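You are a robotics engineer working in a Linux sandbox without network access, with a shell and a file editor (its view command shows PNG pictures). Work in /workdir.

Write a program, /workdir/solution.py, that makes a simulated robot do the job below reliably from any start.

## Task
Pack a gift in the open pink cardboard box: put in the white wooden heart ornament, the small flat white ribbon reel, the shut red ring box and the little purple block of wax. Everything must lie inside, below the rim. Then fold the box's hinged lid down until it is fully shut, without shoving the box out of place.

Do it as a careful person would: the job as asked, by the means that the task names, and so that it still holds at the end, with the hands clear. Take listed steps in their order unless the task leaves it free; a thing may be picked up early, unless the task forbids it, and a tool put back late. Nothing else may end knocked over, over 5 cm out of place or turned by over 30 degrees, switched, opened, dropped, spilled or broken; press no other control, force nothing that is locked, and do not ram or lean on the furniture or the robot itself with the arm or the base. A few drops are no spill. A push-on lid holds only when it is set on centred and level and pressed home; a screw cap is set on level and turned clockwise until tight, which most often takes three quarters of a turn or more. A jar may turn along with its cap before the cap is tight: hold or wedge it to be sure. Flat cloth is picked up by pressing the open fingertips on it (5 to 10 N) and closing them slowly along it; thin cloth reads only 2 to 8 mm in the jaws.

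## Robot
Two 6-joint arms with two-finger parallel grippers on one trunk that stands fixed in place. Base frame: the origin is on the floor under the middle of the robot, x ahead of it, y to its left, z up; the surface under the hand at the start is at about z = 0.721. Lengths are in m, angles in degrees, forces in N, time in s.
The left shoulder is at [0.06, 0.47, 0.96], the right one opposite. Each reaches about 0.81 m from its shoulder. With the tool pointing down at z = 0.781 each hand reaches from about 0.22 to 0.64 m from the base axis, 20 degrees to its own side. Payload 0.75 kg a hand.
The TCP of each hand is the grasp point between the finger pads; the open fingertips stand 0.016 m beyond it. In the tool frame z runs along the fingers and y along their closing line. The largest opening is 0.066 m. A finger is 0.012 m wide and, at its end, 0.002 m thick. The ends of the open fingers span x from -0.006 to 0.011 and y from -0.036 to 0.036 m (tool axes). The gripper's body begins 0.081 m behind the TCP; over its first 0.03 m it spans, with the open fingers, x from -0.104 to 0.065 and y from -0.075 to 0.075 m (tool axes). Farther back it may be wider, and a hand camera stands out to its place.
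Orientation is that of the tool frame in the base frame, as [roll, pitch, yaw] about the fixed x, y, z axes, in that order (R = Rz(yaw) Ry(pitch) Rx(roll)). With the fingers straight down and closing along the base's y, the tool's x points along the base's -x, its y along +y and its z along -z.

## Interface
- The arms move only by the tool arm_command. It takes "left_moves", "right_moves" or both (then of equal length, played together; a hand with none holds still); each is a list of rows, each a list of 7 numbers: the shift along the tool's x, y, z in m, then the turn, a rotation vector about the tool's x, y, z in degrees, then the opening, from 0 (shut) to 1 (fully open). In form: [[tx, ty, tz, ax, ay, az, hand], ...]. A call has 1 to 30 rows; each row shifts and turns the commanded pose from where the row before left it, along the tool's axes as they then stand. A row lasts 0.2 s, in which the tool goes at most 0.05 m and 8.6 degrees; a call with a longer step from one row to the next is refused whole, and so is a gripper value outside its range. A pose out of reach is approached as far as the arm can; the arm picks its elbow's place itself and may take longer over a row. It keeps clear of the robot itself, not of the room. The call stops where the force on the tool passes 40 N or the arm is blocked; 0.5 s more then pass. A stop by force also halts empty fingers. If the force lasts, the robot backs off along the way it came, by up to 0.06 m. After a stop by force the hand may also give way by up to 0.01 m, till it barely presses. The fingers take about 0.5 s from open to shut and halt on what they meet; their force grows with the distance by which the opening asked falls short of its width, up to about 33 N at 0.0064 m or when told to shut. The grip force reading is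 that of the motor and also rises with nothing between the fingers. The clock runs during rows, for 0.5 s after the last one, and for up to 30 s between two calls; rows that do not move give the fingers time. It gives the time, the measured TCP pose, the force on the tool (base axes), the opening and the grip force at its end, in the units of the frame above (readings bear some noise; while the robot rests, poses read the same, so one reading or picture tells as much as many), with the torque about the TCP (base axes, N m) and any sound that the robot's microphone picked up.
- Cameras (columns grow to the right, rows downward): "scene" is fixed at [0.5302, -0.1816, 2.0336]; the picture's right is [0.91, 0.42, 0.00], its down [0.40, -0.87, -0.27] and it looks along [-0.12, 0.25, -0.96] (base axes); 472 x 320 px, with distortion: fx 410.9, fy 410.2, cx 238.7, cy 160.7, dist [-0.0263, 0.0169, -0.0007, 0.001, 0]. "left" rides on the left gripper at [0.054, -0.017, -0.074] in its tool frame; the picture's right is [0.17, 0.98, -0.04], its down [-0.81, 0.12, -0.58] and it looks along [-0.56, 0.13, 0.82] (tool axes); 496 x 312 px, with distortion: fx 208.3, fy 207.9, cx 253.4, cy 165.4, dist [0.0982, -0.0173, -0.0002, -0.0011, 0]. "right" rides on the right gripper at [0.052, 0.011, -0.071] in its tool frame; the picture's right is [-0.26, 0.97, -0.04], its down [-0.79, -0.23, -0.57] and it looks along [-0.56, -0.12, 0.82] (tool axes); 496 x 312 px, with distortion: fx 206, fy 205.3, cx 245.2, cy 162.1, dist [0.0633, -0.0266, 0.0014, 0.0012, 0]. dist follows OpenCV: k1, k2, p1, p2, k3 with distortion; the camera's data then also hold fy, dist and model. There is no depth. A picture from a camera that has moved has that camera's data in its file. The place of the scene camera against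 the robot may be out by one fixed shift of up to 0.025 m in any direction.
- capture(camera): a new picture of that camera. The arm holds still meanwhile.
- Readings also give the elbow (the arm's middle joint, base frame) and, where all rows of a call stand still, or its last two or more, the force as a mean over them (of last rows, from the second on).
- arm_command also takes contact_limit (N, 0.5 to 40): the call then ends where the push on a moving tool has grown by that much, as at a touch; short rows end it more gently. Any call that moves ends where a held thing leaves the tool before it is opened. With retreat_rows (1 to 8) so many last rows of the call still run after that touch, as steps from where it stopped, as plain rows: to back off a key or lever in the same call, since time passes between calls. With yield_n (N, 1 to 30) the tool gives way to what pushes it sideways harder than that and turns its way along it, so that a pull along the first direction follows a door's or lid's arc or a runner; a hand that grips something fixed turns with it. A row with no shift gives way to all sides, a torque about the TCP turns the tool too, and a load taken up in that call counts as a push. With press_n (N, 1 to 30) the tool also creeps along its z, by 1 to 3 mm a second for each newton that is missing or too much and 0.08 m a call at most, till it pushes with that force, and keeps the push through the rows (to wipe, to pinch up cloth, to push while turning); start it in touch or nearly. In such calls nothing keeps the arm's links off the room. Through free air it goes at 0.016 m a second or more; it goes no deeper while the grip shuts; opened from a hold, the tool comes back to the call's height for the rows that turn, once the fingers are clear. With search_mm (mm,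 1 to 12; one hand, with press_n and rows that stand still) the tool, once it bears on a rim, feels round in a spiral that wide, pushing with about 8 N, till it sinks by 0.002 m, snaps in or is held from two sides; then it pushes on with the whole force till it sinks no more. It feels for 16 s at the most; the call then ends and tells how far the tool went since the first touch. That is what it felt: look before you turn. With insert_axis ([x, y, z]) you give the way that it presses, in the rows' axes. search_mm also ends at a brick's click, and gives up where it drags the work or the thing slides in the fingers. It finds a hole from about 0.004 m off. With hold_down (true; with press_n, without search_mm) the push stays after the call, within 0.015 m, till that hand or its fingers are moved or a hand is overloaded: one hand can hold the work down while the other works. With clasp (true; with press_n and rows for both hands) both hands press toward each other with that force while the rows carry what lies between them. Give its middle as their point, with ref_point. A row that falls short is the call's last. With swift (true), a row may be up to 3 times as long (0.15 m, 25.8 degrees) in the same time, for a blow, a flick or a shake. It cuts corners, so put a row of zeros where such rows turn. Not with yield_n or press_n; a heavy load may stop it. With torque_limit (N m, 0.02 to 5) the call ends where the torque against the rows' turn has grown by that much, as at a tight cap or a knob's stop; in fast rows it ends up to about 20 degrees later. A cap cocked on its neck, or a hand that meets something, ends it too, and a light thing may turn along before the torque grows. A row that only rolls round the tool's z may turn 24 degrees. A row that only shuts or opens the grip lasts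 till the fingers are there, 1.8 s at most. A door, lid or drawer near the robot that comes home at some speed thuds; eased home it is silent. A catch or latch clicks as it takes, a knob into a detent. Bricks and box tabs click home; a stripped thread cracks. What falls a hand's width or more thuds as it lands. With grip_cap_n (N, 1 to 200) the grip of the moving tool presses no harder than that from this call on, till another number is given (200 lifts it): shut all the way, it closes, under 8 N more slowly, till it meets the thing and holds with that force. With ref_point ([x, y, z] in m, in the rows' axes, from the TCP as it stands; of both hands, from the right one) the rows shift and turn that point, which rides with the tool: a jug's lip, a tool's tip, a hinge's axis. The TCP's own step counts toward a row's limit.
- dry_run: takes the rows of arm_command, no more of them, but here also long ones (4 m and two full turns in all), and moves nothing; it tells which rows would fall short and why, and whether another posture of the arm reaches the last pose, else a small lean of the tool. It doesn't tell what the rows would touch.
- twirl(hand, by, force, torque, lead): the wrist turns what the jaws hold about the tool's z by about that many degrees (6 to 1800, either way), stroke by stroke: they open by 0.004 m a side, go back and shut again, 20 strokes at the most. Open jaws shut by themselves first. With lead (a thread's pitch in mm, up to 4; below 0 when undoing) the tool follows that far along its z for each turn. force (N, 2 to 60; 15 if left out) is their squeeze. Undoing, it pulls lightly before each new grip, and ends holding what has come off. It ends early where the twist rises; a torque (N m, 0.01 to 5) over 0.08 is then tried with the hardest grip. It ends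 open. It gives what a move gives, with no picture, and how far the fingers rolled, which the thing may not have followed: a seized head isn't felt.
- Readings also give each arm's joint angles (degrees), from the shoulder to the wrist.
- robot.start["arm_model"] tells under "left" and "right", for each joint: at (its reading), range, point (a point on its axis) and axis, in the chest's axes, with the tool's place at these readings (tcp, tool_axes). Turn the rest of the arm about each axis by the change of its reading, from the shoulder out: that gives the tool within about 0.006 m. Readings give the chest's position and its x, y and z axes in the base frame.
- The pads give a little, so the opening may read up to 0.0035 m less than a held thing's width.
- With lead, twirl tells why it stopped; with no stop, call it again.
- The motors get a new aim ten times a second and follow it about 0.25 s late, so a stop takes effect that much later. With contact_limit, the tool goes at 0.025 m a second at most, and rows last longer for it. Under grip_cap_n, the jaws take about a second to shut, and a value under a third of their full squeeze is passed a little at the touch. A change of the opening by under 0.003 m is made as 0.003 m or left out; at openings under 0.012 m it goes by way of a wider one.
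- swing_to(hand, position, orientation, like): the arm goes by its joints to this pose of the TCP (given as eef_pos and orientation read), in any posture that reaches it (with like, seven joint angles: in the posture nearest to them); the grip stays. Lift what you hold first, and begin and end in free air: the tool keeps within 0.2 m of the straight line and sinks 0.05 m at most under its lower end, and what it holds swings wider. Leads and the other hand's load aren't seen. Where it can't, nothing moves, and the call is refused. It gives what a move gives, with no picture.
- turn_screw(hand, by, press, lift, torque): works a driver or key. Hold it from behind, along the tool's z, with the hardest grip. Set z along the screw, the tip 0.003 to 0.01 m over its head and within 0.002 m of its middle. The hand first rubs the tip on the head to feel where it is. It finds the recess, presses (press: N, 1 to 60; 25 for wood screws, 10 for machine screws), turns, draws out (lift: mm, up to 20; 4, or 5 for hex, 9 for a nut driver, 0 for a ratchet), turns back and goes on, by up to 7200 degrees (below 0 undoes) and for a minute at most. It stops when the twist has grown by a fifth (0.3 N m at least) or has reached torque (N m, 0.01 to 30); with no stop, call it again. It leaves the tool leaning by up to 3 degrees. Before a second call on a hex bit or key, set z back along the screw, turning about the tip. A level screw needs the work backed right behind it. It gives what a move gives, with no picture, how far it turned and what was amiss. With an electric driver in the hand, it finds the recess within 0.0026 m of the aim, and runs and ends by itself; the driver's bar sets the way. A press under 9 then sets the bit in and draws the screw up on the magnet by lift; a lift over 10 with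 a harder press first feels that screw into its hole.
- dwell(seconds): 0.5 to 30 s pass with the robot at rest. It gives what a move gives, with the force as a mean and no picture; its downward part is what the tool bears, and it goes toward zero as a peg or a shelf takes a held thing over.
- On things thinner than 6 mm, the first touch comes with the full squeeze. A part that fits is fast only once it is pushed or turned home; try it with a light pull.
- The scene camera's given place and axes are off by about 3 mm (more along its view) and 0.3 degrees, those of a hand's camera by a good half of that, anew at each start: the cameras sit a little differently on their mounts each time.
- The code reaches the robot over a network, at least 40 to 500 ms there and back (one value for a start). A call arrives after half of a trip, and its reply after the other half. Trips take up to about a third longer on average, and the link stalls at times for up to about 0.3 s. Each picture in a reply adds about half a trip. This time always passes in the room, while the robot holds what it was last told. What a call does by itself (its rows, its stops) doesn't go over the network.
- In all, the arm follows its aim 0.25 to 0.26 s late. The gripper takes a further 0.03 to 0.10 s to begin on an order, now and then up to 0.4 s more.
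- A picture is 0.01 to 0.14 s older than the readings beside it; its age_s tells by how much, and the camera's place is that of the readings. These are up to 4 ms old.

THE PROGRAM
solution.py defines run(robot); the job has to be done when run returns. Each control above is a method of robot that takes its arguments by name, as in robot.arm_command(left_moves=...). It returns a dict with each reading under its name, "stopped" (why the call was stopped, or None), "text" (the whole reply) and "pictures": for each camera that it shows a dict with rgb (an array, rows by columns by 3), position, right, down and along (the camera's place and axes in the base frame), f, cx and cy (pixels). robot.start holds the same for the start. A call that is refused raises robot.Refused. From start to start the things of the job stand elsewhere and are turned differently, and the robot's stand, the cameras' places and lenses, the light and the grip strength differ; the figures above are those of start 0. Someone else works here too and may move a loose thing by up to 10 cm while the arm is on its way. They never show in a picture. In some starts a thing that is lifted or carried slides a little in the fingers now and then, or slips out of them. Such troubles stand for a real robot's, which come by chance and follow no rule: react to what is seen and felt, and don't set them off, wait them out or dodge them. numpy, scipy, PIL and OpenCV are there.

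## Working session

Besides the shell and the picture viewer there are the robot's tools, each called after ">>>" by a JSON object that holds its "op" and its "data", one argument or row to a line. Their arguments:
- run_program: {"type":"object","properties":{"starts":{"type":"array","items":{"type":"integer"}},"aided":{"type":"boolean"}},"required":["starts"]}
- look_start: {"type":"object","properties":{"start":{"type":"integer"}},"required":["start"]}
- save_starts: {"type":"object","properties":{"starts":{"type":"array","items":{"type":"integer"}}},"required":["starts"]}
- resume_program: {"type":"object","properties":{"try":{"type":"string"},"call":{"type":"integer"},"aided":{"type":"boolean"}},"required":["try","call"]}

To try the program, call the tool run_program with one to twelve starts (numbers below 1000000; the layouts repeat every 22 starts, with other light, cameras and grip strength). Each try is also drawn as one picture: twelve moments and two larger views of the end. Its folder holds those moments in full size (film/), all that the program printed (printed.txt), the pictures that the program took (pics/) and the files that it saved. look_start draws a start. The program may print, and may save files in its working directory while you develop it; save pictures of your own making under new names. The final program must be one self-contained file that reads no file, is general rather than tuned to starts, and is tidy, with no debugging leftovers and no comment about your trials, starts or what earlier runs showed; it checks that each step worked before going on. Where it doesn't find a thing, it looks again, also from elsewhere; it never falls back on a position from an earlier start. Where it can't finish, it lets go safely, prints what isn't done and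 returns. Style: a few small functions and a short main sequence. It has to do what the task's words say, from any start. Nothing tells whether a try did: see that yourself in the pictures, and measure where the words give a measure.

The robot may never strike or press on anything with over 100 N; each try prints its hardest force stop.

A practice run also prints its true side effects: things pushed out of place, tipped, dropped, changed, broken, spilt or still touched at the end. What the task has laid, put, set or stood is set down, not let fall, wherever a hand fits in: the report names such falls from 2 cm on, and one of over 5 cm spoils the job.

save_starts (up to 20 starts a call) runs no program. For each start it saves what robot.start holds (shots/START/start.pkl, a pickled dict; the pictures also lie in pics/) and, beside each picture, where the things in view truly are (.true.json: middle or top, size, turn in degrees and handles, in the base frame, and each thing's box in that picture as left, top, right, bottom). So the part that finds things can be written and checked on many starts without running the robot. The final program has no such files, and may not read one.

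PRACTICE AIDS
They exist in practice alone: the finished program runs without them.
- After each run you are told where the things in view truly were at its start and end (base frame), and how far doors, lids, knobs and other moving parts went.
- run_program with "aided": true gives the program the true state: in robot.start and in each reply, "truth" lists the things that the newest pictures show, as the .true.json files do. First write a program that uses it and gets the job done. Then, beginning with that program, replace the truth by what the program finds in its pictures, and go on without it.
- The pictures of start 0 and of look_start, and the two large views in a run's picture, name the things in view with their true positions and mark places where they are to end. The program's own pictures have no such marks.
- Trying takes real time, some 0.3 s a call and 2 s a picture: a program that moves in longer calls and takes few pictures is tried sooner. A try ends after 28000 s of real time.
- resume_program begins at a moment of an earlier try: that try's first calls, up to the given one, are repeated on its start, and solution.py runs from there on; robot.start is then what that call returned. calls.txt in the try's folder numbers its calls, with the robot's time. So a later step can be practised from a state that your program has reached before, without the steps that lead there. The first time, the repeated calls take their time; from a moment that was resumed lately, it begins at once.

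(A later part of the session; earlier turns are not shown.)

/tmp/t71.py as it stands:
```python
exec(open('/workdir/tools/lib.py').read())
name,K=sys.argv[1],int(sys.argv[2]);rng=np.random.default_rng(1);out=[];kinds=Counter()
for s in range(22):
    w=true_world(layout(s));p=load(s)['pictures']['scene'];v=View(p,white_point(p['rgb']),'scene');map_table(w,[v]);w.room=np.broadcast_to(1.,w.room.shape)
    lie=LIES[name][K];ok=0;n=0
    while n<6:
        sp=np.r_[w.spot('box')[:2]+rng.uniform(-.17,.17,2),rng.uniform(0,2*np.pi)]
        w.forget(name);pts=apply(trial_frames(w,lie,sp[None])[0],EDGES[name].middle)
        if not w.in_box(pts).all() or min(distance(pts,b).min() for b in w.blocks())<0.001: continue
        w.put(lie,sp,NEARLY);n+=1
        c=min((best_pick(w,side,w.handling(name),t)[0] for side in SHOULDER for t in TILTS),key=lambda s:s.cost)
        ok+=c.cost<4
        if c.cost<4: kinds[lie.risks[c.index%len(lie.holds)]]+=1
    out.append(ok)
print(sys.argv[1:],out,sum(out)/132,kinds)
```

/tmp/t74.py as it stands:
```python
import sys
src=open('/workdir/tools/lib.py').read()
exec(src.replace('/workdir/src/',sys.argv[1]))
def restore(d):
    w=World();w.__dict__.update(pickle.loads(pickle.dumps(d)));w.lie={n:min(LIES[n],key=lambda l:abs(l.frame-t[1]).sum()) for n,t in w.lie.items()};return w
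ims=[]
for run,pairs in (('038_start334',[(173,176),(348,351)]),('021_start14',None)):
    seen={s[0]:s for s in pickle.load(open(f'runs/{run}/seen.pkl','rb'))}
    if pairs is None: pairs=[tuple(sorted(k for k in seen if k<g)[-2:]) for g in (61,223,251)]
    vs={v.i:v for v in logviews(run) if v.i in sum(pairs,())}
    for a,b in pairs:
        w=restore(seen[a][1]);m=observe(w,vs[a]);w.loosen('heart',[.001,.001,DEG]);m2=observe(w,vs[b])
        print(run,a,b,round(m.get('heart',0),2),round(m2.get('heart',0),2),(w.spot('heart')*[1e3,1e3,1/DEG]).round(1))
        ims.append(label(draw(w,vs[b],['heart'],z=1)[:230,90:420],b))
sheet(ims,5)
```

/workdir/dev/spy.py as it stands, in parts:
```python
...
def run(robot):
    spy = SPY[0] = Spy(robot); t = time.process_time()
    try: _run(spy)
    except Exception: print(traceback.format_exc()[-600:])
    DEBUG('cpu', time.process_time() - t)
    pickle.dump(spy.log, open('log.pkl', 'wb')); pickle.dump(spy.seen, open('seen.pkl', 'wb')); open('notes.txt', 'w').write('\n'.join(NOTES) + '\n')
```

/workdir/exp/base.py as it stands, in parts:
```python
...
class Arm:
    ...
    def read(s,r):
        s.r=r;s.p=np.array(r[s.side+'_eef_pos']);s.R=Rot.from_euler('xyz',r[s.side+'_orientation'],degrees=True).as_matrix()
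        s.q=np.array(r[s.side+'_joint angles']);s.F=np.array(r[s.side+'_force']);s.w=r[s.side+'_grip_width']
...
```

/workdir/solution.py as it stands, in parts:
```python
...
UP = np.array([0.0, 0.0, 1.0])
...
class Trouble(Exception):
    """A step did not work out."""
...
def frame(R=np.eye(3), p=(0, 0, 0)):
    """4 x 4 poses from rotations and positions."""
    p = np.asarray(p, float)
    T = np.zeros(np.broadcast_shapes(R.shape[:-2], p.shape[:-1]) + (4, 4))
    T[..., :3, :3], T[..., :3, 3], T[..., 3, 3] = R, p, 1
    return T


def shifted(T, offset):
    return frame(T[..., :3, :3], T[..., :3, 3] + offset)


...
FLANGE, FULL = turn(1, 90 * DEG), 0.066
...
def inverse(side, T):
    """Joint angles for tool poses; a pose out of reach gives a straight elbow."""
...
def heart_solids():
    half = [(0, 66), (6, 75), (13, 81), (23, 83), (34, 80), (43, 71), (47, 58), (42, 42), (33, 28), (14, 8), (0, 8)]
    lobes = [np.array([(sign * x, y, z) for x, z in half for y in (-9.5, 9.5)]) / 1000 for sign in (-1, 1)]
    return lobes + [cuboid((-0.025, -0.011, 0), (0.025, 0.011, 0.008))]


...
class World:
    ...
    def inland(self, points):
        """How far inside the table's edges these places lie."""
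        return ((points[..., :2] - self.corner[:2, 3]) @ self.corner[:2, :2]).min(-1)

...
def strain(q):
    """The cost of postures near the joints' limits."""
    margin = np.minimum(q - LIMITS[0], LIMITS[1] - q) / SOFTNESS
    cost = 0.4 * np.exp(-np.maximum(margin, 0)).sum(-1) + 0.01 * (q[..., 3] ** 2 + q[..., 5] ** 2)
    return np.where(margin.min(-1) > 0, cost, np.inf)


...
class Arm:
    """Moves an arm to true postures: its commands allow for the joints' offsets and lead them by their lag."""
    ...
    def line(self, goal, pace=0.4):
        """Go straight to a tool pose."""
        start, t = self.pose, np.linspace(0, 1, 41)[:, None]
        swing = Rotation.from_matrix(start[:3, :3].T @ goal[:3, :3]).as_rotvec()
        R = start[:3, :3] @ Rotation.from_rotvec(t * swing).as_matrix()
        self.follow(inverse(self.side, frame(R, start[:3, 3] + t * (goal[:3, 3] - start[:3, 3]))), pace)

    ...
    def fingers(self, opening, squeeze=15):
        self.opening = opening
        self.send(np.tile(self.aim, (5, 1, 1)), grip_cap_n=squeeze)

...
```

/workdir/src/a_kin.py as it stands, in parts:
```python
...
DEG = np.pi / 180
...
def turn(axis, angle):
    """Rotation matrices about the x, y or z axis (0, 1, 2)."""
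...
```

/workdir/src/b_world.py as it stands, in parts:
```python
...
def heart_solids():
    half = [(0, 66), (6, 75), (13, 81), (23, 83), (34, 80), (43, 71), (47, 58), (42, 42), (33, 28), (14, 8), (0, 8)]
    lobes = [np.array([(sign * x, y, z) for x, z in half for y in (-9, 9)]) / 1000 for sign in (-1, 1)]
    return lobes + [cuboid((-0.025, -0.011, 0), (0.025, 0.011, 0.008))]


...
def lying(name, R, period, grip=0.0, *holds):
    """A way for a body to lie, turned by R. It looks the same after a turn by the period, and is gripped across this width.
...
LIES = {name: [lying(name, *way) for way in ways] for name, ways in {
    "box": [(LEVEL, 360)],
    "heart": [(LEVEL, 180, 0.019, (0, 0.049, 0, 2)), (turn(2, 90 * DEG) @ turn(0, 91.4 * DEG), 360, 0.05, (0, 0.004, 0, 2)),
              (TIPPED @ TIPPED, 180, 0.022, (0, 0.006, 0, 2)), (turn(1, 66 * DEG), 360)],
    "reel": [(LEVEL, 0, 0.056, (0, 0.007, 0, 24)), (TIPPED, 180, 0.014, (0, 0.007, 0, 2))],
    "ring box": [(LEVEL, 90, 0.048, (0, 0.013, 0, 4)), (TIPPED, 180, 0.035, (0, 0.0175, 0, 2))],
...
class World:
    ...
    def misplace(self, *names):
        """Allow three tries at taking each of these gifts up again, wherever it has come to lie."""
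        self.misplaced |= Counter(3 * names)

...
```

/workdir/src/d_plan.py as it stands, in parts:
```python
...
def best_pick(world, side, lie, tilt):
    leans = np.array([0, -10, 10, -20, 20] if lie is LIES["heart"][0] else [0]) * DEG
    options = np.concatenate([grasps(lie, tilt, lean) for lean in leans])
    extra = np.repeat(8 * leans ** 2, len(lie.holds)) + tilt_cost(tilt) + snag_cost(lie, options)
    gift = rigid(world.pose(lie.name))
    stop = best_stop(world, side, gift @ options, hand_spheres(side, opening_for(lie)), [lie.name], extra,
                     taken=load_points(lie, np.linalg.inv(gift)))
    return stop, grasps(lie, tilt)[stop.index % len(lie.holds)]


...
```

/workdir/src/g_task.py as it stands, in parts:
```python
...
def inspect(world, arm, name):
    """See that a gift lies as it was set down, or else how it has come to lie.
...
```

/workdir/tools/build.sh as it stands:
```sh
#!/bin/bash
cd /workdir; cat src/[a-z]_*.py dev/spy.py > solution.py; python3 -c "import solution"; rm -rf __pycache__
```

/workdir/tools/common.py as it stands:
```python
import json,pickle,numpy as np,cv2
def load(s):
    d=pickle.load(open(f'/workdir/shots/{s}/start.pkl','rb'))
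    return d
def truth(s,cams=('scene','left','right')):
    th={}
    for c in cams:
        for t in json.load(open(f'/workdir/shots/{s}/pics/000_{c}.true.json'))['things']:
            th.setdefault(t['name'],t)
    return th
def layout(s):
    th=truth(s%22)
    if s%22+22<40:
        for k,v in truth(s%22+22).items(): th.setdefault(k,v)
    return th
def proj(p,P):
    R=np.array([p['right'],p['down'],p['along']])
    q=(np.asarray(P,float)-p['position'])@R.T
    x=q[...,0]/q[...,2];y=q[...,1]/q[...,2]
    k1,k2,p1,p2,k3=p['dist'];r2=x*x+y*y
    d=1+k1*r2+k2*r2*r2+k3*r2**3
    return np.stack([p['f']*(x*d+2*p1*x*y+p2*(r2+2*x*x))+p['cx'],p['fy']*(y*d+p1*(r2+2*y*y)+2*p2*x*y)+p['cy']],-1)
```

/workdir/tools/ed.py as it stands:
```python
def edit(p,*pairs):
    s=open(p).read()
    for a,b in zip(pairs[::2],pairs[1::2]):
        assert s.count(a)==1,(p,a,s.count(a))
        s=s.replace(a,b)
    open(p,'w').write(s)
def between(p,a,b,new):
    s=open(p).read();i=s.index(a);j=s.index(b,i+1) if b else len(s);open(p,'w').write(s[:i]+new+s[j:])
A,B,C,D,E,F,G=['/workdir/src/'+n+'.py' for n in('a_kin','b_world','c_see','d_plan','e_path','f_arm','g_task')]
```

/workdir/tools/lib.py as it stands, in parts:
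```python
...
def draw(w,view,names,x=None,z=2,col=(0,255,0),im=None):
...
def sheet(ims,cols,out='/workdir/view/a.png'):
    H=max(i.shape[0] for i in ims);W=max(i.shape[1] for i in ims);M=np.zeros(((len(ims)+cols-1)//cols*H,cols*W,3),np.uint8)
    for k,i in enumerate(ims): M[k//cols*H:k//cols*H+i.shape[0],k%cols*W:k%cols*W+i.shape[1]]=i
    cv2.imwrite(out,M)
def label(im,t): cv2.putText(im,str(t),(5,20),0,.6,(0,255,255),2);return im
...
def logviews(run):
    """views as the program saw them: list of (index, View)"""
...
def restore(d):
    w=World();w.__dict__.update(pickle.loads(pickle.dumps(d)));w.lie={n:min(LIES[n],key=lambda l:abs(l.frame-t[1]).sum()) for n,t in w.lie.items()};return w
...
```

View /workdir/view/a.png

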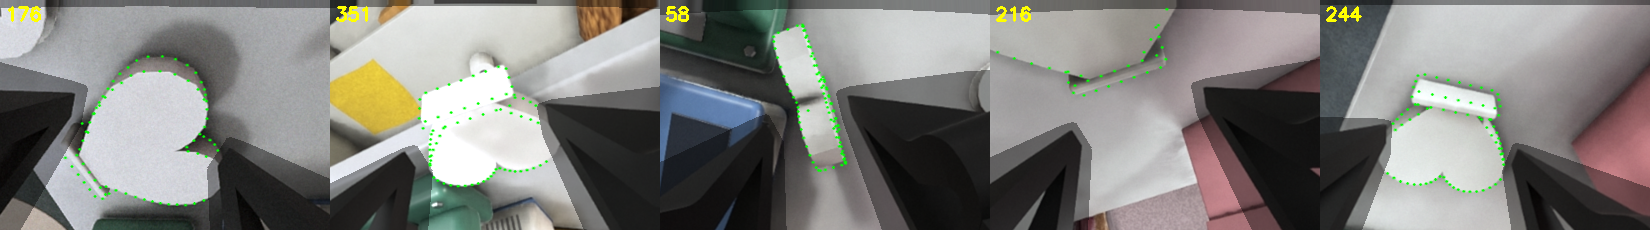

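```bash
cd /workdir && export OMP_NUM_THREADS=1; python3 - <<'E'
exec(open('tools/ed.py').read())
edit(B, "for y in (-9, 9)", "for y in (-9.5, 9.5)")
E
python3 /tmp/t74.py /workdir/src/
cat > /tmp/h10.py <<'E'
LIES['heart'][1]=lying('heart',turn(2, 90 * DEG) @ turn(0, 91.4 * DEG), 360, 0.05, (0, 0.004, 0, 2),(0, 0.004, 10, 2),(0, 0.004, -10, 2))
E
cat > /tmp/t58.py <<'E'
TILTS=np.array([0, 10, 20, 30, 40, 48, 56, 62, -10, -20, -30, -40,-48]) * DEG
E
cat > /tmp/l10.py <<'E'
import inspect
exec(inspect.getsource(best_pick).replace('else [0])','else [0,-10,10])'))
E
for v in "" /tmp/h10.py /tmp/t58.py /tmp/l10.py; do python3 /tmp/t61.py 1 $v | sed 's/np.int64//g; s/[() ]//g' | head -1; done; python3 - <<'E'
s=open('/tmp/t71.py').read().replace("        if c.cost<4: kinds[lie.risks[c.index%len(lie.holds)]]+=1\n","");open('/tmp/t71.py','w').write(s)
E
for a in "heart 1" "heart 0" "reel 0" "wax 0"; do python3 /tmp/t71.py $a | sed 's/np.int64//g; s/[() ]//g'; done; python3 /tmp/t71.py "ring box" 0 | sed 's/np.int64//g; s/[() ]//g'
```

```text
038_start334 173 176 0.76 0.74 [499.7  13.3  59.7]
038_start334 348 351 0.78 0.52 [486.7 -92.9  40.2]
021_start14 55 58 0.77 0.86 [ 400.9 -214.1   36.7]
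021_start14 213 216 0 0.55 [ 575.5 -132.   262.5]
021_start14 241 244 0.67 0.66 [321.3 -81.3 -61.6]
['1'][12,2,8,11,9,11,2,12,12,11,10,8,12,11,12,12,5,11,12,12,12,12]0.8295454545454546
['1','/tmp/h10.py'][12,4,8,11,9,11,3,12,12,11,10,8,12,11,12,12,5,11,12,12,12,12]0.8409090909090909
['1','/tmp/t58.py'][12,2,8,11,9,11,2,12,12,11,10,8,12,11,12,12,5,11,12,12,12,12]0.8295454545454546
['1','/tmp/l10.py'][12,4,9,11,9,11,3,12,12,12,10,9,12,11,12,12,5,11,12,12,12,12]0.8522727272727273
['heart','1'][1,0,3,0,2,3,2,1,1,1,1,0,0,0,2,0,3,1,0,1,0,2]0.18181818181818182Counter
['heart','0'][3,5,6,4,6,6,5,4,5,3,3,3,6,2,6,3,6,5,4,2,4,5]0.7272727272727273Counter
['reel','0'][3,0,6,4,6,5,5,5,3,1,4,0,1,5,6,0,5,2,4,3,0,3]0.5378787878787878Counter
['wax','0'][1,0,4,1,3,3,4,0,0,0,2,0,0,1,4,0,4,1,1,0,0,2]0.23484848484848486Counter
['ringbox','0'][1,0,5,1,3,5,3,0,3,0,3,0,1,3,5,0,5,1,2,0,0,1]0.3181818181818182Counter
```

```bash
cd /workdir && export OMP_NUM_THREADS=1; cat > dev/until_heart.py <<'E'

_inspect = inspect
def inspect(world, arm, name):
    _inspect(world, arm, name)
    assert not (name == 'heart' and name in world.packed and name not in world.misplaced), 'heart packed'
E
cat > dev/topple.py <<'E'

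_back, TOPPLED = Arm.back_out, []
def _back2(self):
    if self.held and self.held.name == 'heart' and not TOPPLED:
        TOPPLED.append(1)
        self.line(shifted(self.pose, 0.04 * UP))
        ways = [self.pose @ frame(turn(0, a * DEG)) for a in (-22, 22)]
        self.line(max(ways, key=lambda T: np.isfinite(strain(inverse(self.side, T))) + self.world.inland(T[:3, 3] - 0.1 * T[:3, 2])))
        self.held = None
        self.fingers(FULL)
        self.world.misplace('heart')
        raise Trouble('toppled for practice')
    _back(self)
Arm.back_out = _back2
E
sed -i 's/print(traceback.format_exc()\[-600:\])/print(traceback.format_exc()[-600 if "Assert" not in traceback.format_exc() else -40:])/' dev/spy.py
bash tools/build.sh; cat dev/until_heart.py >> solution.py
```

```text
(no output)
```

>>> {"op": "resume_program", "data": {
  "try": "032_start334",
  "call": 50,
  "aided": true
}}

```text
start 334: the program ran to its end; ended at 605 s after 190 calls; force stops 0; side effects: none; picture: runs/039_start334/film.png
truly, at the start (base frame, m): heart ornament middle [0.548, 0.078, 0.757], turned -125.0 degrees; shoe box middle [0.448, 0.37, 0.763], turned -81.0 degrees; ribbon reel middle [0.404, 0.036, 0.723], turned 15.0 degrees; ring box middle [0.338, 0.092, 0.726], turned -55.0 degrees; wax melt middle [0.246, 0.199, 0.723], turned 41.0 degrees; shoe box lid middle [0.631, 0.398, 0.958], turned to 105.0 degrees (shut 0.0, open 105.0)
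truly, at the end (base frame, m): heart ornament middle [0.517, 0.384, 0.761], turned 129.0 degrees; shoe box middle [0.447, 0.375, 0.763], turned -82.0 degrees; ribbon reel middle [0.43, 0.335, 0.727], turned -68.0 degrees; ring box middle [0.354, 0.352, 0.73], turned -69.0 degrees; shoe box lid middle [0.63, 0.4, 0.958], turned to 105.0 degrees (shut 0.0, open 105.0); ring box lid middle [0.354, 0.352, 0.751], turned to -0.0 degrees (shut 0.0, open 105.0); counting money box lid middle [0.724, 0.154, 0.8], turned to -0.0 degrees (shut 0.0, open 105.0); counting money box middle [0.724, 0.154, 0.756], turned 80.0 degrees; label printer lid middle [0.644, 0.026, 0.785], turned to -0.0 degrees (shut 0.0, open 105.0); bobble remover power middle [0.847, 0.17, 0.792], slid to -0.0 (shut 0.0, open 0.014); cordless clothes steamer middle [0.902, 0.272, 0.803], turned 65.0 degrees; bobble remover middle [0.835, 0.195, 0.751], turned 41.0 degrees
truly, parts that move: shoe box lid turns from 0 (shut) to 105 (open) degrees: 105 at the start, 104.9 to 105 on the way, 105 at the end; ring box lid turns from 0 (shut) to 105 (open) degrees: -0 at the start, -0 to -0 on the way, -0 at the end; counting money box lid turns from 0 (shut) to 105 (open) degrees: -0 at the start, -0 to -0 on the way, -0 at the end; label printer lid turns from 0 (shut) to 105 (open) degrees: -0 at the start, -0 to -0 on the way, -0 at the end; punch lever turns from 0 (shut) to 35 (open) degrees: -0 at the start, -0 to -0 on the way, -0 at the end; punch ram slides from 0 (shut) to 16 (open) mm: -0 at the start, -0 to -0 on the way, -0 at the end; label printer print button slides from 0 (shut) to 3 (open) mm: -0 at the start, -0 to -0 on the way, -0 at the end; label printer power button slides from 0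 (shut) to 3 (open) mm: -0 at the start, -0 to -0 on the way, -0 at the end
Trouble: the heart is not where it was
Trouble: not packed: heart
^^^^^^^^^^
AssertionError: heart packed
```

```bash
cd /workdir && grep -v "guess\|route\|locate wax\|locate ring\|locate reel\|lid is at\|see \|TRUE ri\|TRUE wax" runs/039_start334/notes.txt | awk -F'[][]' '!/lower/ || $2>150' | cut -c1-130
```

```text
[1] TRUE hear 465 29 733 116 102; box 448 370 763 -81 0; ribb 402 36 723 15 0; ring 338 92 726 -55 0; wax  246 199 723 41 0; lid 1
[32] locate heart [0.47 0.02 0.49] [0.5, 12.3, 0.3, 0.0, 12.7]
[32] plan heart right 0.622 0.434 30
[38] PRINT Trouble: the heart is not where it was
[58] locate heart [0.47 0.03 0.48] [0.0, 9.4, 0.1, 0.4, 7.9]
[58] plan reel left 0.228 0.0816 0
[69] at grip [ 0.06 -0.48  1.8 ]
[70] grip reel 0.053 12.8
[71] TRUE hear 457 40 757 164 180; ribb 402 39 836 20 2
[81] at place [ 2.97 -0.7   2.93] 0.053
[82] TRUE box 445 370 763 -82 0; ribb 430 332 727 -68 0
[85] plan ring box left 0.122 0.085 20
[95] at grip [-0.15  0.92  0.65]
[96] grip ring box 0.0471 21.3
[98] strayed? box [-1.8   0.61  0.08] 5.49 3.93
[107] at place [0.44 0.54 1.27] 0.0471
[111] plan wax left 0.114 0.106 20
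[113] strayed? box [-1.57  0.5   0.36] 5.46 4.05
[116] strayed? box [-2.38  0.53  0.12] 5.28 4.06
[123] at grip [-0.87  1.   -0.04]
[124] grip wax 0.0231 13.4
[126] strayed? box [-1.88  1.53  0.48] 5.39 4.03
[133] at place [ 0.09 -0.33  0.93] 0.0231
[134] TRUE box 447 375 763 -82 0; ribb 430 335 727 -68 0; ring 354 352 730 -69 0; wax  410 394 727 65 0
[143] PRINT Trouble: not packed: heart
[145] strayed? box [-1.34  3.19 -0.22] 4.13 2.34
[163] locate heart [0.46 0.04 2.87] [0.6, -0.3, 10.3, 3.4, 0.2]
[163] plan heart left 0.0928 0.0361 20
[172] at grip [-0.75 -0.79  0.21]
[173] grip heart 0.0211 27.2
[174] TRUE hear 458 37 876 165 179
[176] TRUE hear 516 383 891 129 180
[179] TRUE hear 520 385 885 129 179
[180] TRUE hear 520 386 882 129 179
[181] TRUE hear 517 385 771 129 179
[182] TRUE hear 518 383 768 129 180
[182] lower 6.13 [-0.51 -1.42  6.82] [-1.1, -1.0, 4.3]
[183] TRUE hear 517 384 761 129 180
[183] lower 0 [-0.42 -0.67  0.26] [-0.5, -0.4, 5.1]
[183] at place [-0.42 -0.67  0.26] 0.0211
[187] PRINT ^^^^^^^^^^
AssertionError: heart packed

[187] cpu 227
```

```bash
cd /workdir && export OMP_NUM_THREADS=1; bash tools/build.sh; cat dev/until_heart.py dev/topple.py >> solution.py; cat >> solution.py <<'E'
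_run2 = run
def run(robot):
    _run2(robot)
    raise SystemExit("practice build only")
E
python3 -c "import solution"; rm -rf __pycache__; df -h /workdir | tail -1
```

```text
/dev/vda        252G  9.1G   73G  12% /
```

>>> {"op": "run_program", "data": {
  "starts": [330,333,335,337,338,349],
  "aided": true
}}

```text
start 330: the program crashed; ended at 343 s after 118 calls; force stops 0; side effects: none; picture: runs/040_start330/film.png
truly, at the start (base frame, m): heart ornament middle [0.322, -0.046, 0.763], turned -33.0 degrees; shoe box middle [0.645, 0.192, 0.769], turned 164.0 degrees; ribbon reel middle [0.294, 0.062, 0.728], turned 72.0 degrees; ring box middle [0.426, 0.257, 0.731], turned 92.0 degrees; wax melt middle [0.308, 0.285, 0.728], turned -173.0 degrees; shoe box lid middle [0.599, 0.032, 0.967], turned to 98.0 degrees (shut 0.0, open 105.0); punch lever middle [0.34, -0.246, 0.919], turned to -0.0 degrees (shut 0.0, open 35.0); punch ram middle [0.339, -0.197, 0.81], slid to -0.0 (shut 0.0, open 0.016)
truly, at the end (base frame, m): heart ornament middle [0.684, 0.268, 0.735], turned 92.0 degrees; shoe box middle [0.645, 0.192, 0.769], turned 164.0 degrees; ribbon reel middle [0.294, 0.062, 0.728], turned 72.0 degrees; ring box middle [0.426, 0.257, 0.731], turned 92.0 degrees; wax melt middle [0.308, 0.285, 0.728], turned -173.0 degrees; shoe box lid middle [0.599, 0.032, 0.967], turned to 98.0 degrees (shut 0.0, open 105.0); ring box lid middle [0.426, 0.257, 0.753], turned to -0.0 degrees (shut 0.0, open 105.0); punch lever middle [0.34, -0.246, 0.919], turned to -0.0 degrees (shut 0.0, open 35.0); counting money box lid middle [0.599, -0.119, 0.806], turned to -0.0 degrees (shut 0.0, open 105.0); letter ornament middle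 [0.853, -0.071, 0.787], turned 51.0 degrees; counting money box middle [0.599, -0.119, 0.761], turned 1.0 degrees; bobble remover power middle [0.746, -0.131, 0.798], slid to -0.0 (shut 0.0, open 0.014); bobble remover middle [0.731, -0.109, 0.756], turned 51.0 degrees
truly, parts that move: shoe box lid turns from 0 (shut) to 105 (open) degrees: 98 at the start, 98 to 98 on the way, 98 at the end; punch lever turns from 0 (shut) to 35 (open) degrees: -0 at the start, -0 to -0 on the way, -0 at the end; punch ram slides from 0 (shut) to 16 (open) mm: -0 at the start, -0 to -0 on the way, -0 at the end; ring box lid turns from 0 (shut) to 105 (open) degrees: -0 at the start, -0 to -0 on the way, -0 at the end; label printer lid turns from 0 (shut) to 105 (open) degrees: -0 at the start, -0 to -0 on the way, -0 at the end; label printer print button slides from 0 (shut) to 3 (open) mm: -0 at the start, -0 to -0 on the way, -0 at the end; label printer power button slides from 0 (shut) to 3 (open) mm: -0 at the start, -0 to -0 on the way, -0 at the end; counting money box lid turns from 0 (shut) to 105 (open) degrees: -0 at the start, -0 to -0 on the way, -0 at the end
Trouble: toppled for practice
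^^^^^^^^^^
AssertionError: heart packed

practice build only

start 333: the program crashed; ended at 413 s after 139 calls; force stops 0; side effects: none; picture: runs/040_start333/film.png
truly, at the start (base frame, m): heart ornament middle [0.304, -0.205, 0.754], turned -34.0 degrees; shoe box middle [0.566, 0.026, 0.76], turned -140.0 degrees; ribbon reel middle [0.284, -0.124, 0.719], turned -13.0 degrees; ring box middle [0.306, 0.006, 0.722], turned 65.0 degrees; wax melt middle [0.29, 0.141, 0.719], turned -40.0 degrees; shoe box lid middle [0.685, -0.116, 0.955], turned to 105.0 degrees (shut 0.0, open 105.0); punch lever middle [0.326, -0.447, 0.91], turned to -0.0 degrees (shut 0.0, open 35.0)
truly, at the end (base frame, m): heart ornament middle [0.615, -0.024, 0.727], turned -137.0 degrees; shoe box middle [0.566, 0.026, 0.76], turned -140.0 degrees; ribbon reel middle [0.284, -0.124, 0.719], turned -13.0 degrees; wax melt middle [0.29, 0.141, 0.719], turned -40.0 degrees; shoe box lid middle [0.685, -0.116, 0.955], turned to 105.0 degrees (shut 0.0, open 105.0); punch lever middle [0.326, -0.447, 0.91], turned to -0.0 degrees (shut 0.0, open 35.0); ring box lid middle [0.306, 0.006, 0.744], turned to -0.0 degrees (shut 0.0, open 105.0); punch ram middle [0.327, -0.399, 0.801], slid to -0.0 (shut 0.0, open 0.016); counting money box lid middle [0.587, -0.339, 0.797], turned to -0.0 degrees (shut 0.0, open 105.0); counting money box middle [0.587, -0.339, 0.752], turned 0.0 degrees; label printer lid middle [0.452, -0.339, 0.782], turned to -0.0 degrees (shut 0.0, open 105.0); left armrest middle [0.625, 0.4, 0.617], turned to -0.0 degrees (shut 0.0, open 90.0)
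truly, parts that move: shoe box lid turns from 0 (shut) to 105 (open) degrees: 105 at the start, 105 to 105 on the way, 105 at the end; punch lever turns from 0 (shut) to 35 (open) degrees: -0 at the start, -0 to -0 on the way, -0 at the end; punch ram slides from 0 (shut) to 16 (open) mm: -0 at the start, -0 to -0 on the way, -0 at the end; ring box lid turns from 0 (shut) to 105 (open) degrees: -0 at the start, -0 to -0 on the way, -0 at the end; label printer lid turns from 0 (shut) to 105 (open) degrees: -0 at the start, -0 to -0 on the way, -0 at the end; counting money box lid turns from 0 (shut) to 105 (open) degrees: -0 at the start, -0 to -0 on the way, -0 at the end; bobble remover power slides from 0 (shut) to 14 (open) mm: -0 at the start, -0 to -0 on the way, -0 at the end; counting money box clear button slides from 0 (shut) to 3 (open) mm: -0 at the start, -0 to -0 on the way, -0 at the end
Trouble: toppled for practice
Trouble: the heart is not where it was
^^^^^^^^^^
AssertionError: heart packed

practice build only

start 335: the program crashed; ended at 246 s after 92 calls; force stops 0; side effects: none; picture: runs/040_start335/film.png
truly, at the start (base frame, m): heart ornament middle [0.363, -0.282, 0.759], turned 25.0 degrees; shoe box middle [0.513, 0.028, 0.765], turned -16.0 degrees; ribbon reel middle [0.44, -0.176, 0.724], turned 29.0 degrees; wax melt middle [0.353, 0.059, 0.724], turned 158.0 degrees; shoe box lid middle [0.56, 0.196, 0.962], turned to 100.5 degrees (shut 0.0, open 105.0); punch lever middle [0.304, -0.492, 0.915], turned to -0.0 degrees (shut 0.0, open 35.0); punch ram middle [0.309, -0.444, 0.805], slid to -0.0 (shut 0.0, open 0.016); label printer lid middle [0.44, -0.397, 0.787], turned to -0.0 degrees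 (shut 0.0, open 105.0); leather punch press middle [0.305, -0.481, 0.778], turned -6.0 degrees; label printer middle [0.437, -0.424, 0.748], turned -6.0 degrees
truly, at the end (base frame, m): heart ornament middle [0.544, 0.056, 0.731], turned 151.0 degrees; shoe box middle [0.513, 0.028, 0.765], turned -16.0 degrees; ribbon reel middle [0.44, -0.176, 0.724], turned 29.0 degrees; ring box middle [0.306, -0.105, 0.727], turned -155.0 degrees; wax melt middle [0.353, 0.059, 0.724], turned 158.0 degrees; shoe box lid middle [0.56, 0.196, 0.962], turned to 100.5 degrees (shut 0.0, open 105.0); ring box lid middle [0.306, -0.105, 0.748], turned to -0.0 degrees (shut 0.0, open 105.0); left armrest middle [0.689, 0.319, 0.621], turned to -0.0 degrees (shut 0.0, open 90.0)
truly, parts that move: shoe box lid turns from 0 (shut) to 105 (open) degrees: 100.5 at the start, 100.5 to 100.5 on the way, 100.5 at the end; punch lever turns from 0 (shut) to 35 (open) degrees: -0 at the start, -0 to -0 on the way, -0 at the end; punch ram slides from 0 (shut) to 16 (open) mm: -0 at the start, -0 to -0 on the way, -0 at the end; label printer lid turns from 0 (shut) to 105 (open) degrees: -0 at the start, -0 to -0 on the way, -0 at the end; ring box lid turns from 0 (shut) to 105 (open) degrees: -0 at the start, -0 to -0 on the way, -0 at the end; counting money box lid turns from 0 (shut) to 105 (open) degrees: -0 at the start, -0 to -0 on the way, -0 at the end; bobble remover power slides from 0 (shut) to 14 (open) mm: -0 at the start, -0 to -0 on the way, -0 at the end; label printer power button slides from 0 (shut) to 3 (open) mm: -0 at the start, -0 to -0 on the way, -0 at the end
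Trouble: toppled for practice
^^^^^^^^^^
AssertionError: heart packed

practice build only

start 337: the program crashed; ended at 310 s after 114 calls; force stops 0; side effects: none; picture: runs/040_start337/film.png
truly, at the start (base frame, m): heart ornament middle [0.469, -0.269, 0.764], turned -156.0 degrees; shoe box middle [0.559, -0.014, 0.77], turned -33.0 degrees; ribbon reel middle [0.35, 0.086, 0.729], turned 158.0 degrees; ring box middle [0.35, -0.028, 0.732], turned -40.0 degrees; wax melt middle [0.305, -0.119, 0.729], turned -84.0 degrees; shoe box lid middle [0.659, 0.142, 0.965], turned to 105.0 degrees (shut 0.0, open 105.0); punch lever middle [0.305, -0.464, 0.92], turned to -0.0 degrees (shut 0.0, open 35.0); punch ram middle [0.31, -0.415, 0.811], slid to -0.0 (shut 0.0, open 0.016); label printer lid middle [0.442, -0.371, 0.792], turned to -0.0 degrees (shut 0.0, open 105.0); leather punch press middle [0.306, -0.453, 0.783], turned -7.0 degrees; label printer middle [0.439, -0.397, 0.753], turned -7.0 degrees; label printer print button middle [0.472, -0.455, 0.744], slid to -0.0 (shut 0.0, open 0.003)
truly, at the end (base frame, m): heart ornament middle [0.622, 0.045, 0.768], turned 165.0 degrees; shoe box middle [0.559, -0.014, 0.77], turned -33.0 degrees; ribbon reel middle [0.35, 0.086, 0.729], turned 158.0 degrees; wax melt middle [0.305, -0.119, 0.729], turned -84.0 degrees; shoe box lid middle [0.659, 0.142, 0.965], turned to 105.0 degrees (shut 0.0, open 105.0); ring box lid middle [0.35, -0.028, 0.754], turned to -0.0 degrees (shut 0.0, open 105.0); punch lever middle [0.305, -0.464, 0.92], turned to -0.0 degrees (shut 0.0, open 35.0); punch ram middle [0.31, -0.415, 0.811], slid to -0.0 (shut 0.0, open 0.016); left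 armrest middle [0.702, 0.341, 0.627], turned to -0.0 degrees (shut 0.0, open 90.0); counting money box lid middle [0.581, -0.357, 0.807], turned to -0.0 degrees (shut 0.0, open 105.0); leather punch press middle [0.306, -0.453, 0.783], turned -7.0 degrees
truly, parts that move: shoe box lid turns from 0 (shut) to 105 (open) degrees: 105 at the start, 105 to 105 on the way, 105 at the end; punch lever turns from 0 (shut) to 35 (open) degrees: -0 at the start, -0 to -0 on the way, -0 at the end; punch ram slides from 0 (shut) to 16 (open) mm: -0 at the start, -0 to -0 on the way, -0 at the end; label printer lid turns from 0 (shut) to 105 (open) degrees: -0 at the start, -0 to -0 on the way, -0 at the end; label printer print button slides from 0 (shut) to 3 (open) mm: -0 at the start, -0 to -0 on the way, -0 at the end; ring box lid turns from 0 (shut) to 105 (open) degrees: -0 at the start, -0 to -0 on the way, -0 at the end; counting money box lid turns from 0 (shut) to 105 (open) degrees: -0 at the start, -0 to -0 on the way, -0 at the end; bobble remover power slides from 0 (shut) to 14 (open) mm: -0 at the start, -0 to -0 on the way, -0 at the end
Trouble: toppled for practice
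^^^^^^^^^^
AssertionError: heart packed

practice build only

start 338: the program crashed; ended at 1314 s after 519 calls; force stops 0; side effects: heart ornament was let fall 4 cm into its place; picture: runs/040_start338/film.png
truly, at the start (base frame, m): heart ornament middle [0.432, -0.192, 0.766], turned -16.0 degrees; shoe box middle [0.536, -0.042, 0.773], turned 60.0 degrees; ribbon reel middle [0.356, -0.101, 0.732], turned 167.0 degrees; ring box middle [0.427, 0.174, 0.735], turned -22.0 degrees; wax melt middle [0.313, 0.181, 0.732], turned 85.0 degrees; shoe box lid middle [0.388, 0.042, 0.971], turned to 99.0 degrees (shut 0.0, open 105.0); punch lever middle [0.318, -0.399, 0.923], turned to -0.0 degrees (shut 0.0, open 35.0); leather punch press middle [0.318, -0.388, 0.786], turned 0.0 degrees; label printer lid middle [0.444, -0.291, 0.795], turned to -0.0 degrees (shut 0.0, open 105.0); leather tab middle [0.407, -0.461, 0.727], turned 0.0 degrees
truly, at the end (base frame, m): heart ornament middle [0.481, -0.173, 0.735], turned -136.0 degrees; shoe box middle [0.537, -0.041, 0.773], turned 61.0 degrees; ribbon reel middle [0.537, 0.013, 0.736], turned 98.0 degrees; ring box middle [0.589, -0.046, 0.739], turned 126.0 degrees; wax melt middle [0.476, 0.048, 0.736], turned 91.0 degrees; shoe box lid middle [0.388, 0.043, 0.971], turned to 99.1 degrees (shut 0.0, open 105.0); punch lever middle [0.318, -0.399, 0.923], turned to -0.0 degrees (shut 0.0, open 35.0); punch ram middle [0.318, -0.351, 0.813], slid to -0.0 (shut 0.0, open 0.016); label printer lid middle [0.444, -0.291, 0.795], turned to -0.0 degrees (shut 0.0, open 105.0); counting money box lid middle [0.579, -0.274, 0.809], turned to -0.0 degrees (shut 0.0, open 105.0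); leather punch press middle [0.318, -0.388, 0.786], turned 0.0 degrees; label printer middle [0.443, -0.318, 0.756], turned 0.0 degrees; label printer print button middle [0.483, -0.372, 0.746], slid to -0.0 (shut 0.0, open 0.003); counting money box middle [0.579, -0.274, 0.765], turned 1.0 degrees; leather tab middle [0.407, -0.461, 0.727], turned 0.0 degrees; coin middle [0.555, -0.364, 0.726], turned -156.0 degrees
truly, parts that move: shoe box lid turns from 0 (shut) to 105 (open) degrees: 99 at the start, 99 to 99.1 on the way, 99.1 at the end; punch lever turns from 0 (shut) to 35 (open) degrees: -0 at the start, -0 to -0 on the way, -0 at the end; label printer lid turns from 0 (shut) to 105 (open) degrees: -0 at the start, -0 to -0 on the way, -0 at the end; ring box lid turns from 0 (shut) to 105 (open) degrees: -0 at the start, -0 to 0.1 on the way, -0 at the end; punch ram slides from 0 (shut) to 16 (open) mm: -0 at the start, -0 to -0 on the way, -0 at the end; counting money box lid turns from 0 (shut) to 105 (open) degrees: -0 at the start, -0 to -0 on the way, -0 at the end; bobble remover power slides from 0 (shut) to 14 (open) mm: -0 at the start, -0 to -0 on the way, -0 at the end; label printer print button slides from 0 (shut) to 3 (open) mm: -0 at the start, -0 to -0 on the way, -0 at the end
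Trouble: toppled for practice
Trouble: not packed: heart
Trouble: not packed: heart
Trouble: not packed: heart
Trouble: the ring box is not where it was
Trouble: not packed: heart
        ^^^^^^^^^^^^^^^^
AssertionError

practice build only

start 349: the program crashed; ended at 260 s after 91 calls; force stops 0; side effects: none; picture: runs/040_start349/film.png
truly, at the start (base frame, m): heart ornament middle [0.313, -0.206, 0.766], turned 82.0 degrees; shoe box middle [0.583, -0.049, 0.772], turned 4.0 degrees; ribbon reel middle [0.328, -0.037, 0.731], turned -72.0 degrees; wax melt middle [0.366, -0.097, 0.731], turned 90.0 degrees; shoe box lid middle [0.569, 0.125, 0.969], turned to 100.6 degrees (shut 0.0, open 105.0); punch lever middle [0.317, -0.438, 0.922], turned to -0.0 degrees (shut 0.0, open 35.0); punch ram middle [0.319, -0.39, 0.812], slid to -0.0 (shut 0.0, open 0.016); label printer lid middle [0.447, -0.358, 0.794], turned to -0.0 degrees (shut 0.0, open 105.0); leather punch press middle [0.317, -0.427, 0.785], turned -3.0 degrees; label printer middle [0.447, -0.384, 0.755], turned -1.0 degrees
truly, at the end (base frame, m): heart ornament middle [0.574, 0.034, 0.77], turned -114.0 degrees; shoe box middle [0.583, -0.049, 0.772], turned 4.0 degrees; ribbon reel middle [0.328, -0.037, 0.731], turned -72.0 degrees; wax melt middle [0.366, -0.097, 0.731], turned 90.0 degrees; shoe box lid middle [0.569, 0.125, 0.969], turned to 100.6 degrees (shut 0.0, open 105.0); ring box lid middle [0.313, 0.078, 0.755], turned to -0.0 degrees (shut 0.0, open 105.0); label printer lid middle [0.447, -0.358, 0.794], turned to -0.0 degrees (shut 0.0, open 105.0); counting money box lid middle [0.582, -0.36, 0.809], turned to -0.0 degrees (shut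 0.0, open 105.0); label roll middle [0.447, -0.358, 0.752], turned -1.0 degrees; counting money box middle [0.582, -0.36, 0.764], turned -1.0 degrees; label printer middle [0.447, -0.384, 0.755], turned -1.0 degrees; punch ram middle [0.319, -0.39, 0.812], slid to -0.0 (shut 0.0, open 0.016); cordless clothes steamer power middle [0.772, -0.321, 0.834], slid to 0.0 (shut 0.0, open 0.014); steamer filler cap middle [0.777, -0.353, 0.896], turned -4.0 degrees
truly, parts that move: shoe box lid turns from 0 (shut) to 105 (open) degrees: 100.6 at the start, 100.6 to 100.6 on the way, 100.6 at the end; punch lever turns from 0 (shut) to 35 (open) degrees: -0 at the start, -0 to -0 on the way, -0 at the end; punch ram slides from 0 (shut) to 16 (open) mm: -0 at the start, -0 to -0 on the way, -0 at the end; label printer lid turns from 0 (shut) to 105 (open) degrees: -0 at the start, -0 to -0 on the way, -0 at the end; ring box lid turns from 0 (shut) to 105 (open) degrees: -0 at the start, -0 to -0 on the way, -0 at the end; counting money box lid turns from 0 (shut) to 105 (open) degrees: -0 at the start, -0 to -0 on the way, -0 at the end; cordless clothes steamer power slides from 0 (shut) to 14 (open) mm: 0 at the start, 0 to 0 on the way, 0 at the end; label printer print button slides from 0 (shut) to 3 (open) mm: -0 at the start, -0 to -0 on the way, -0 at the end
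Trouble: toppled for practice
^^^^^^^^^^
AssertionError: heart packed

practice build only
```

```bash
cd /workdir && export OMP_NUM_THREADS=1; cp /tmp/final_v2.py solution.py; grep -E "locate heart|TRUE.*hear|PRINT" runs/040_start338/notes.txt | cut -c1-100 | head -14; grep -E "locate heart|TRUE.*hear|PRINT|strayed\? heart|plan" runs/040_start333/notes.txt | cut -c1-100 | sed -n 6,14p; python3 - <<'E'
exec(open('/workdir/tools/lib.py').read())
run='040_start338'
seen={s[0]:s for s in pickle.load(open(f'runs/{run}/seen.pkl','rb'))}
vs=[v for v in logviews(run) if 46<v.i<72 and v.camera=='right']
sheet([label(draw(restore(seen[v.i][2]),v,[],z=0.8),v.i) for v in vs[:4]],4)
E
```

```text
[1] TRUE hear 432 -192 766 -16 0; box 536 -42 773 60 0; ribb 356 -101 732 167 0; ring 427 174 735 -2
[34] locate heart [ 0.44 -0.19  2.88] [9.5, 1.5, 2.2, 2.0, 1.7]
[44] TRUE hear 431 -192 804 -16 0
[45] TRUE hear 428 -200 805 -27 19
[46] TRUE hear 481 -173 735 -136 91; box 537 -40 773 61 0
[46] PRINT Trouble: toppled for practice
[67] locate heart [ 0.48 -0.17  5.48] [1.0, 13.5, 1.6, 1.8, 3.3]
[185] PRINT Trouble: not packed: heart
[204] locate heart [ 0.48 -0.17  5.51] [0.6, 9.8, 2.4, 2.5, 3.5]
[216] PRINT Trouble: not packed: heart
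[236] locate heart [ 0.48 -0.17  5.51] [1.7, 12.6, 1.0, 1.7, 4.3]
[348] PRINT Trouble: not packed: heart
[368] locate heart [ 0.48 -0.16  5.44] [1.0, 9.6, 0.9, 0.9, 4.1]
[408] PRINT Trouble: the ring box is not where it was
[45] TRUE hear 299 -211 792 -46 19
[46] TRUE hear 306 -205 755 -45 25
[46] PRINT Trouble: toppled for practice
[47] TRUE hear 338 -181 723 -36 91
[66] locate heart [ 0.33 -0.18  0.97] [1.1, 12.0, 0.9, 0.8, 4.3]
[66] plan heart right 0.111 0.184 20
[70] TRUE hear 431 -214 723 -3 91
[72] PRINT Trouble: the heart is not where it was
[92] locate heart [ 0.43 -0.21  1.53] [0.7, 20.1, 0.8, 1.7, 8.5]
```

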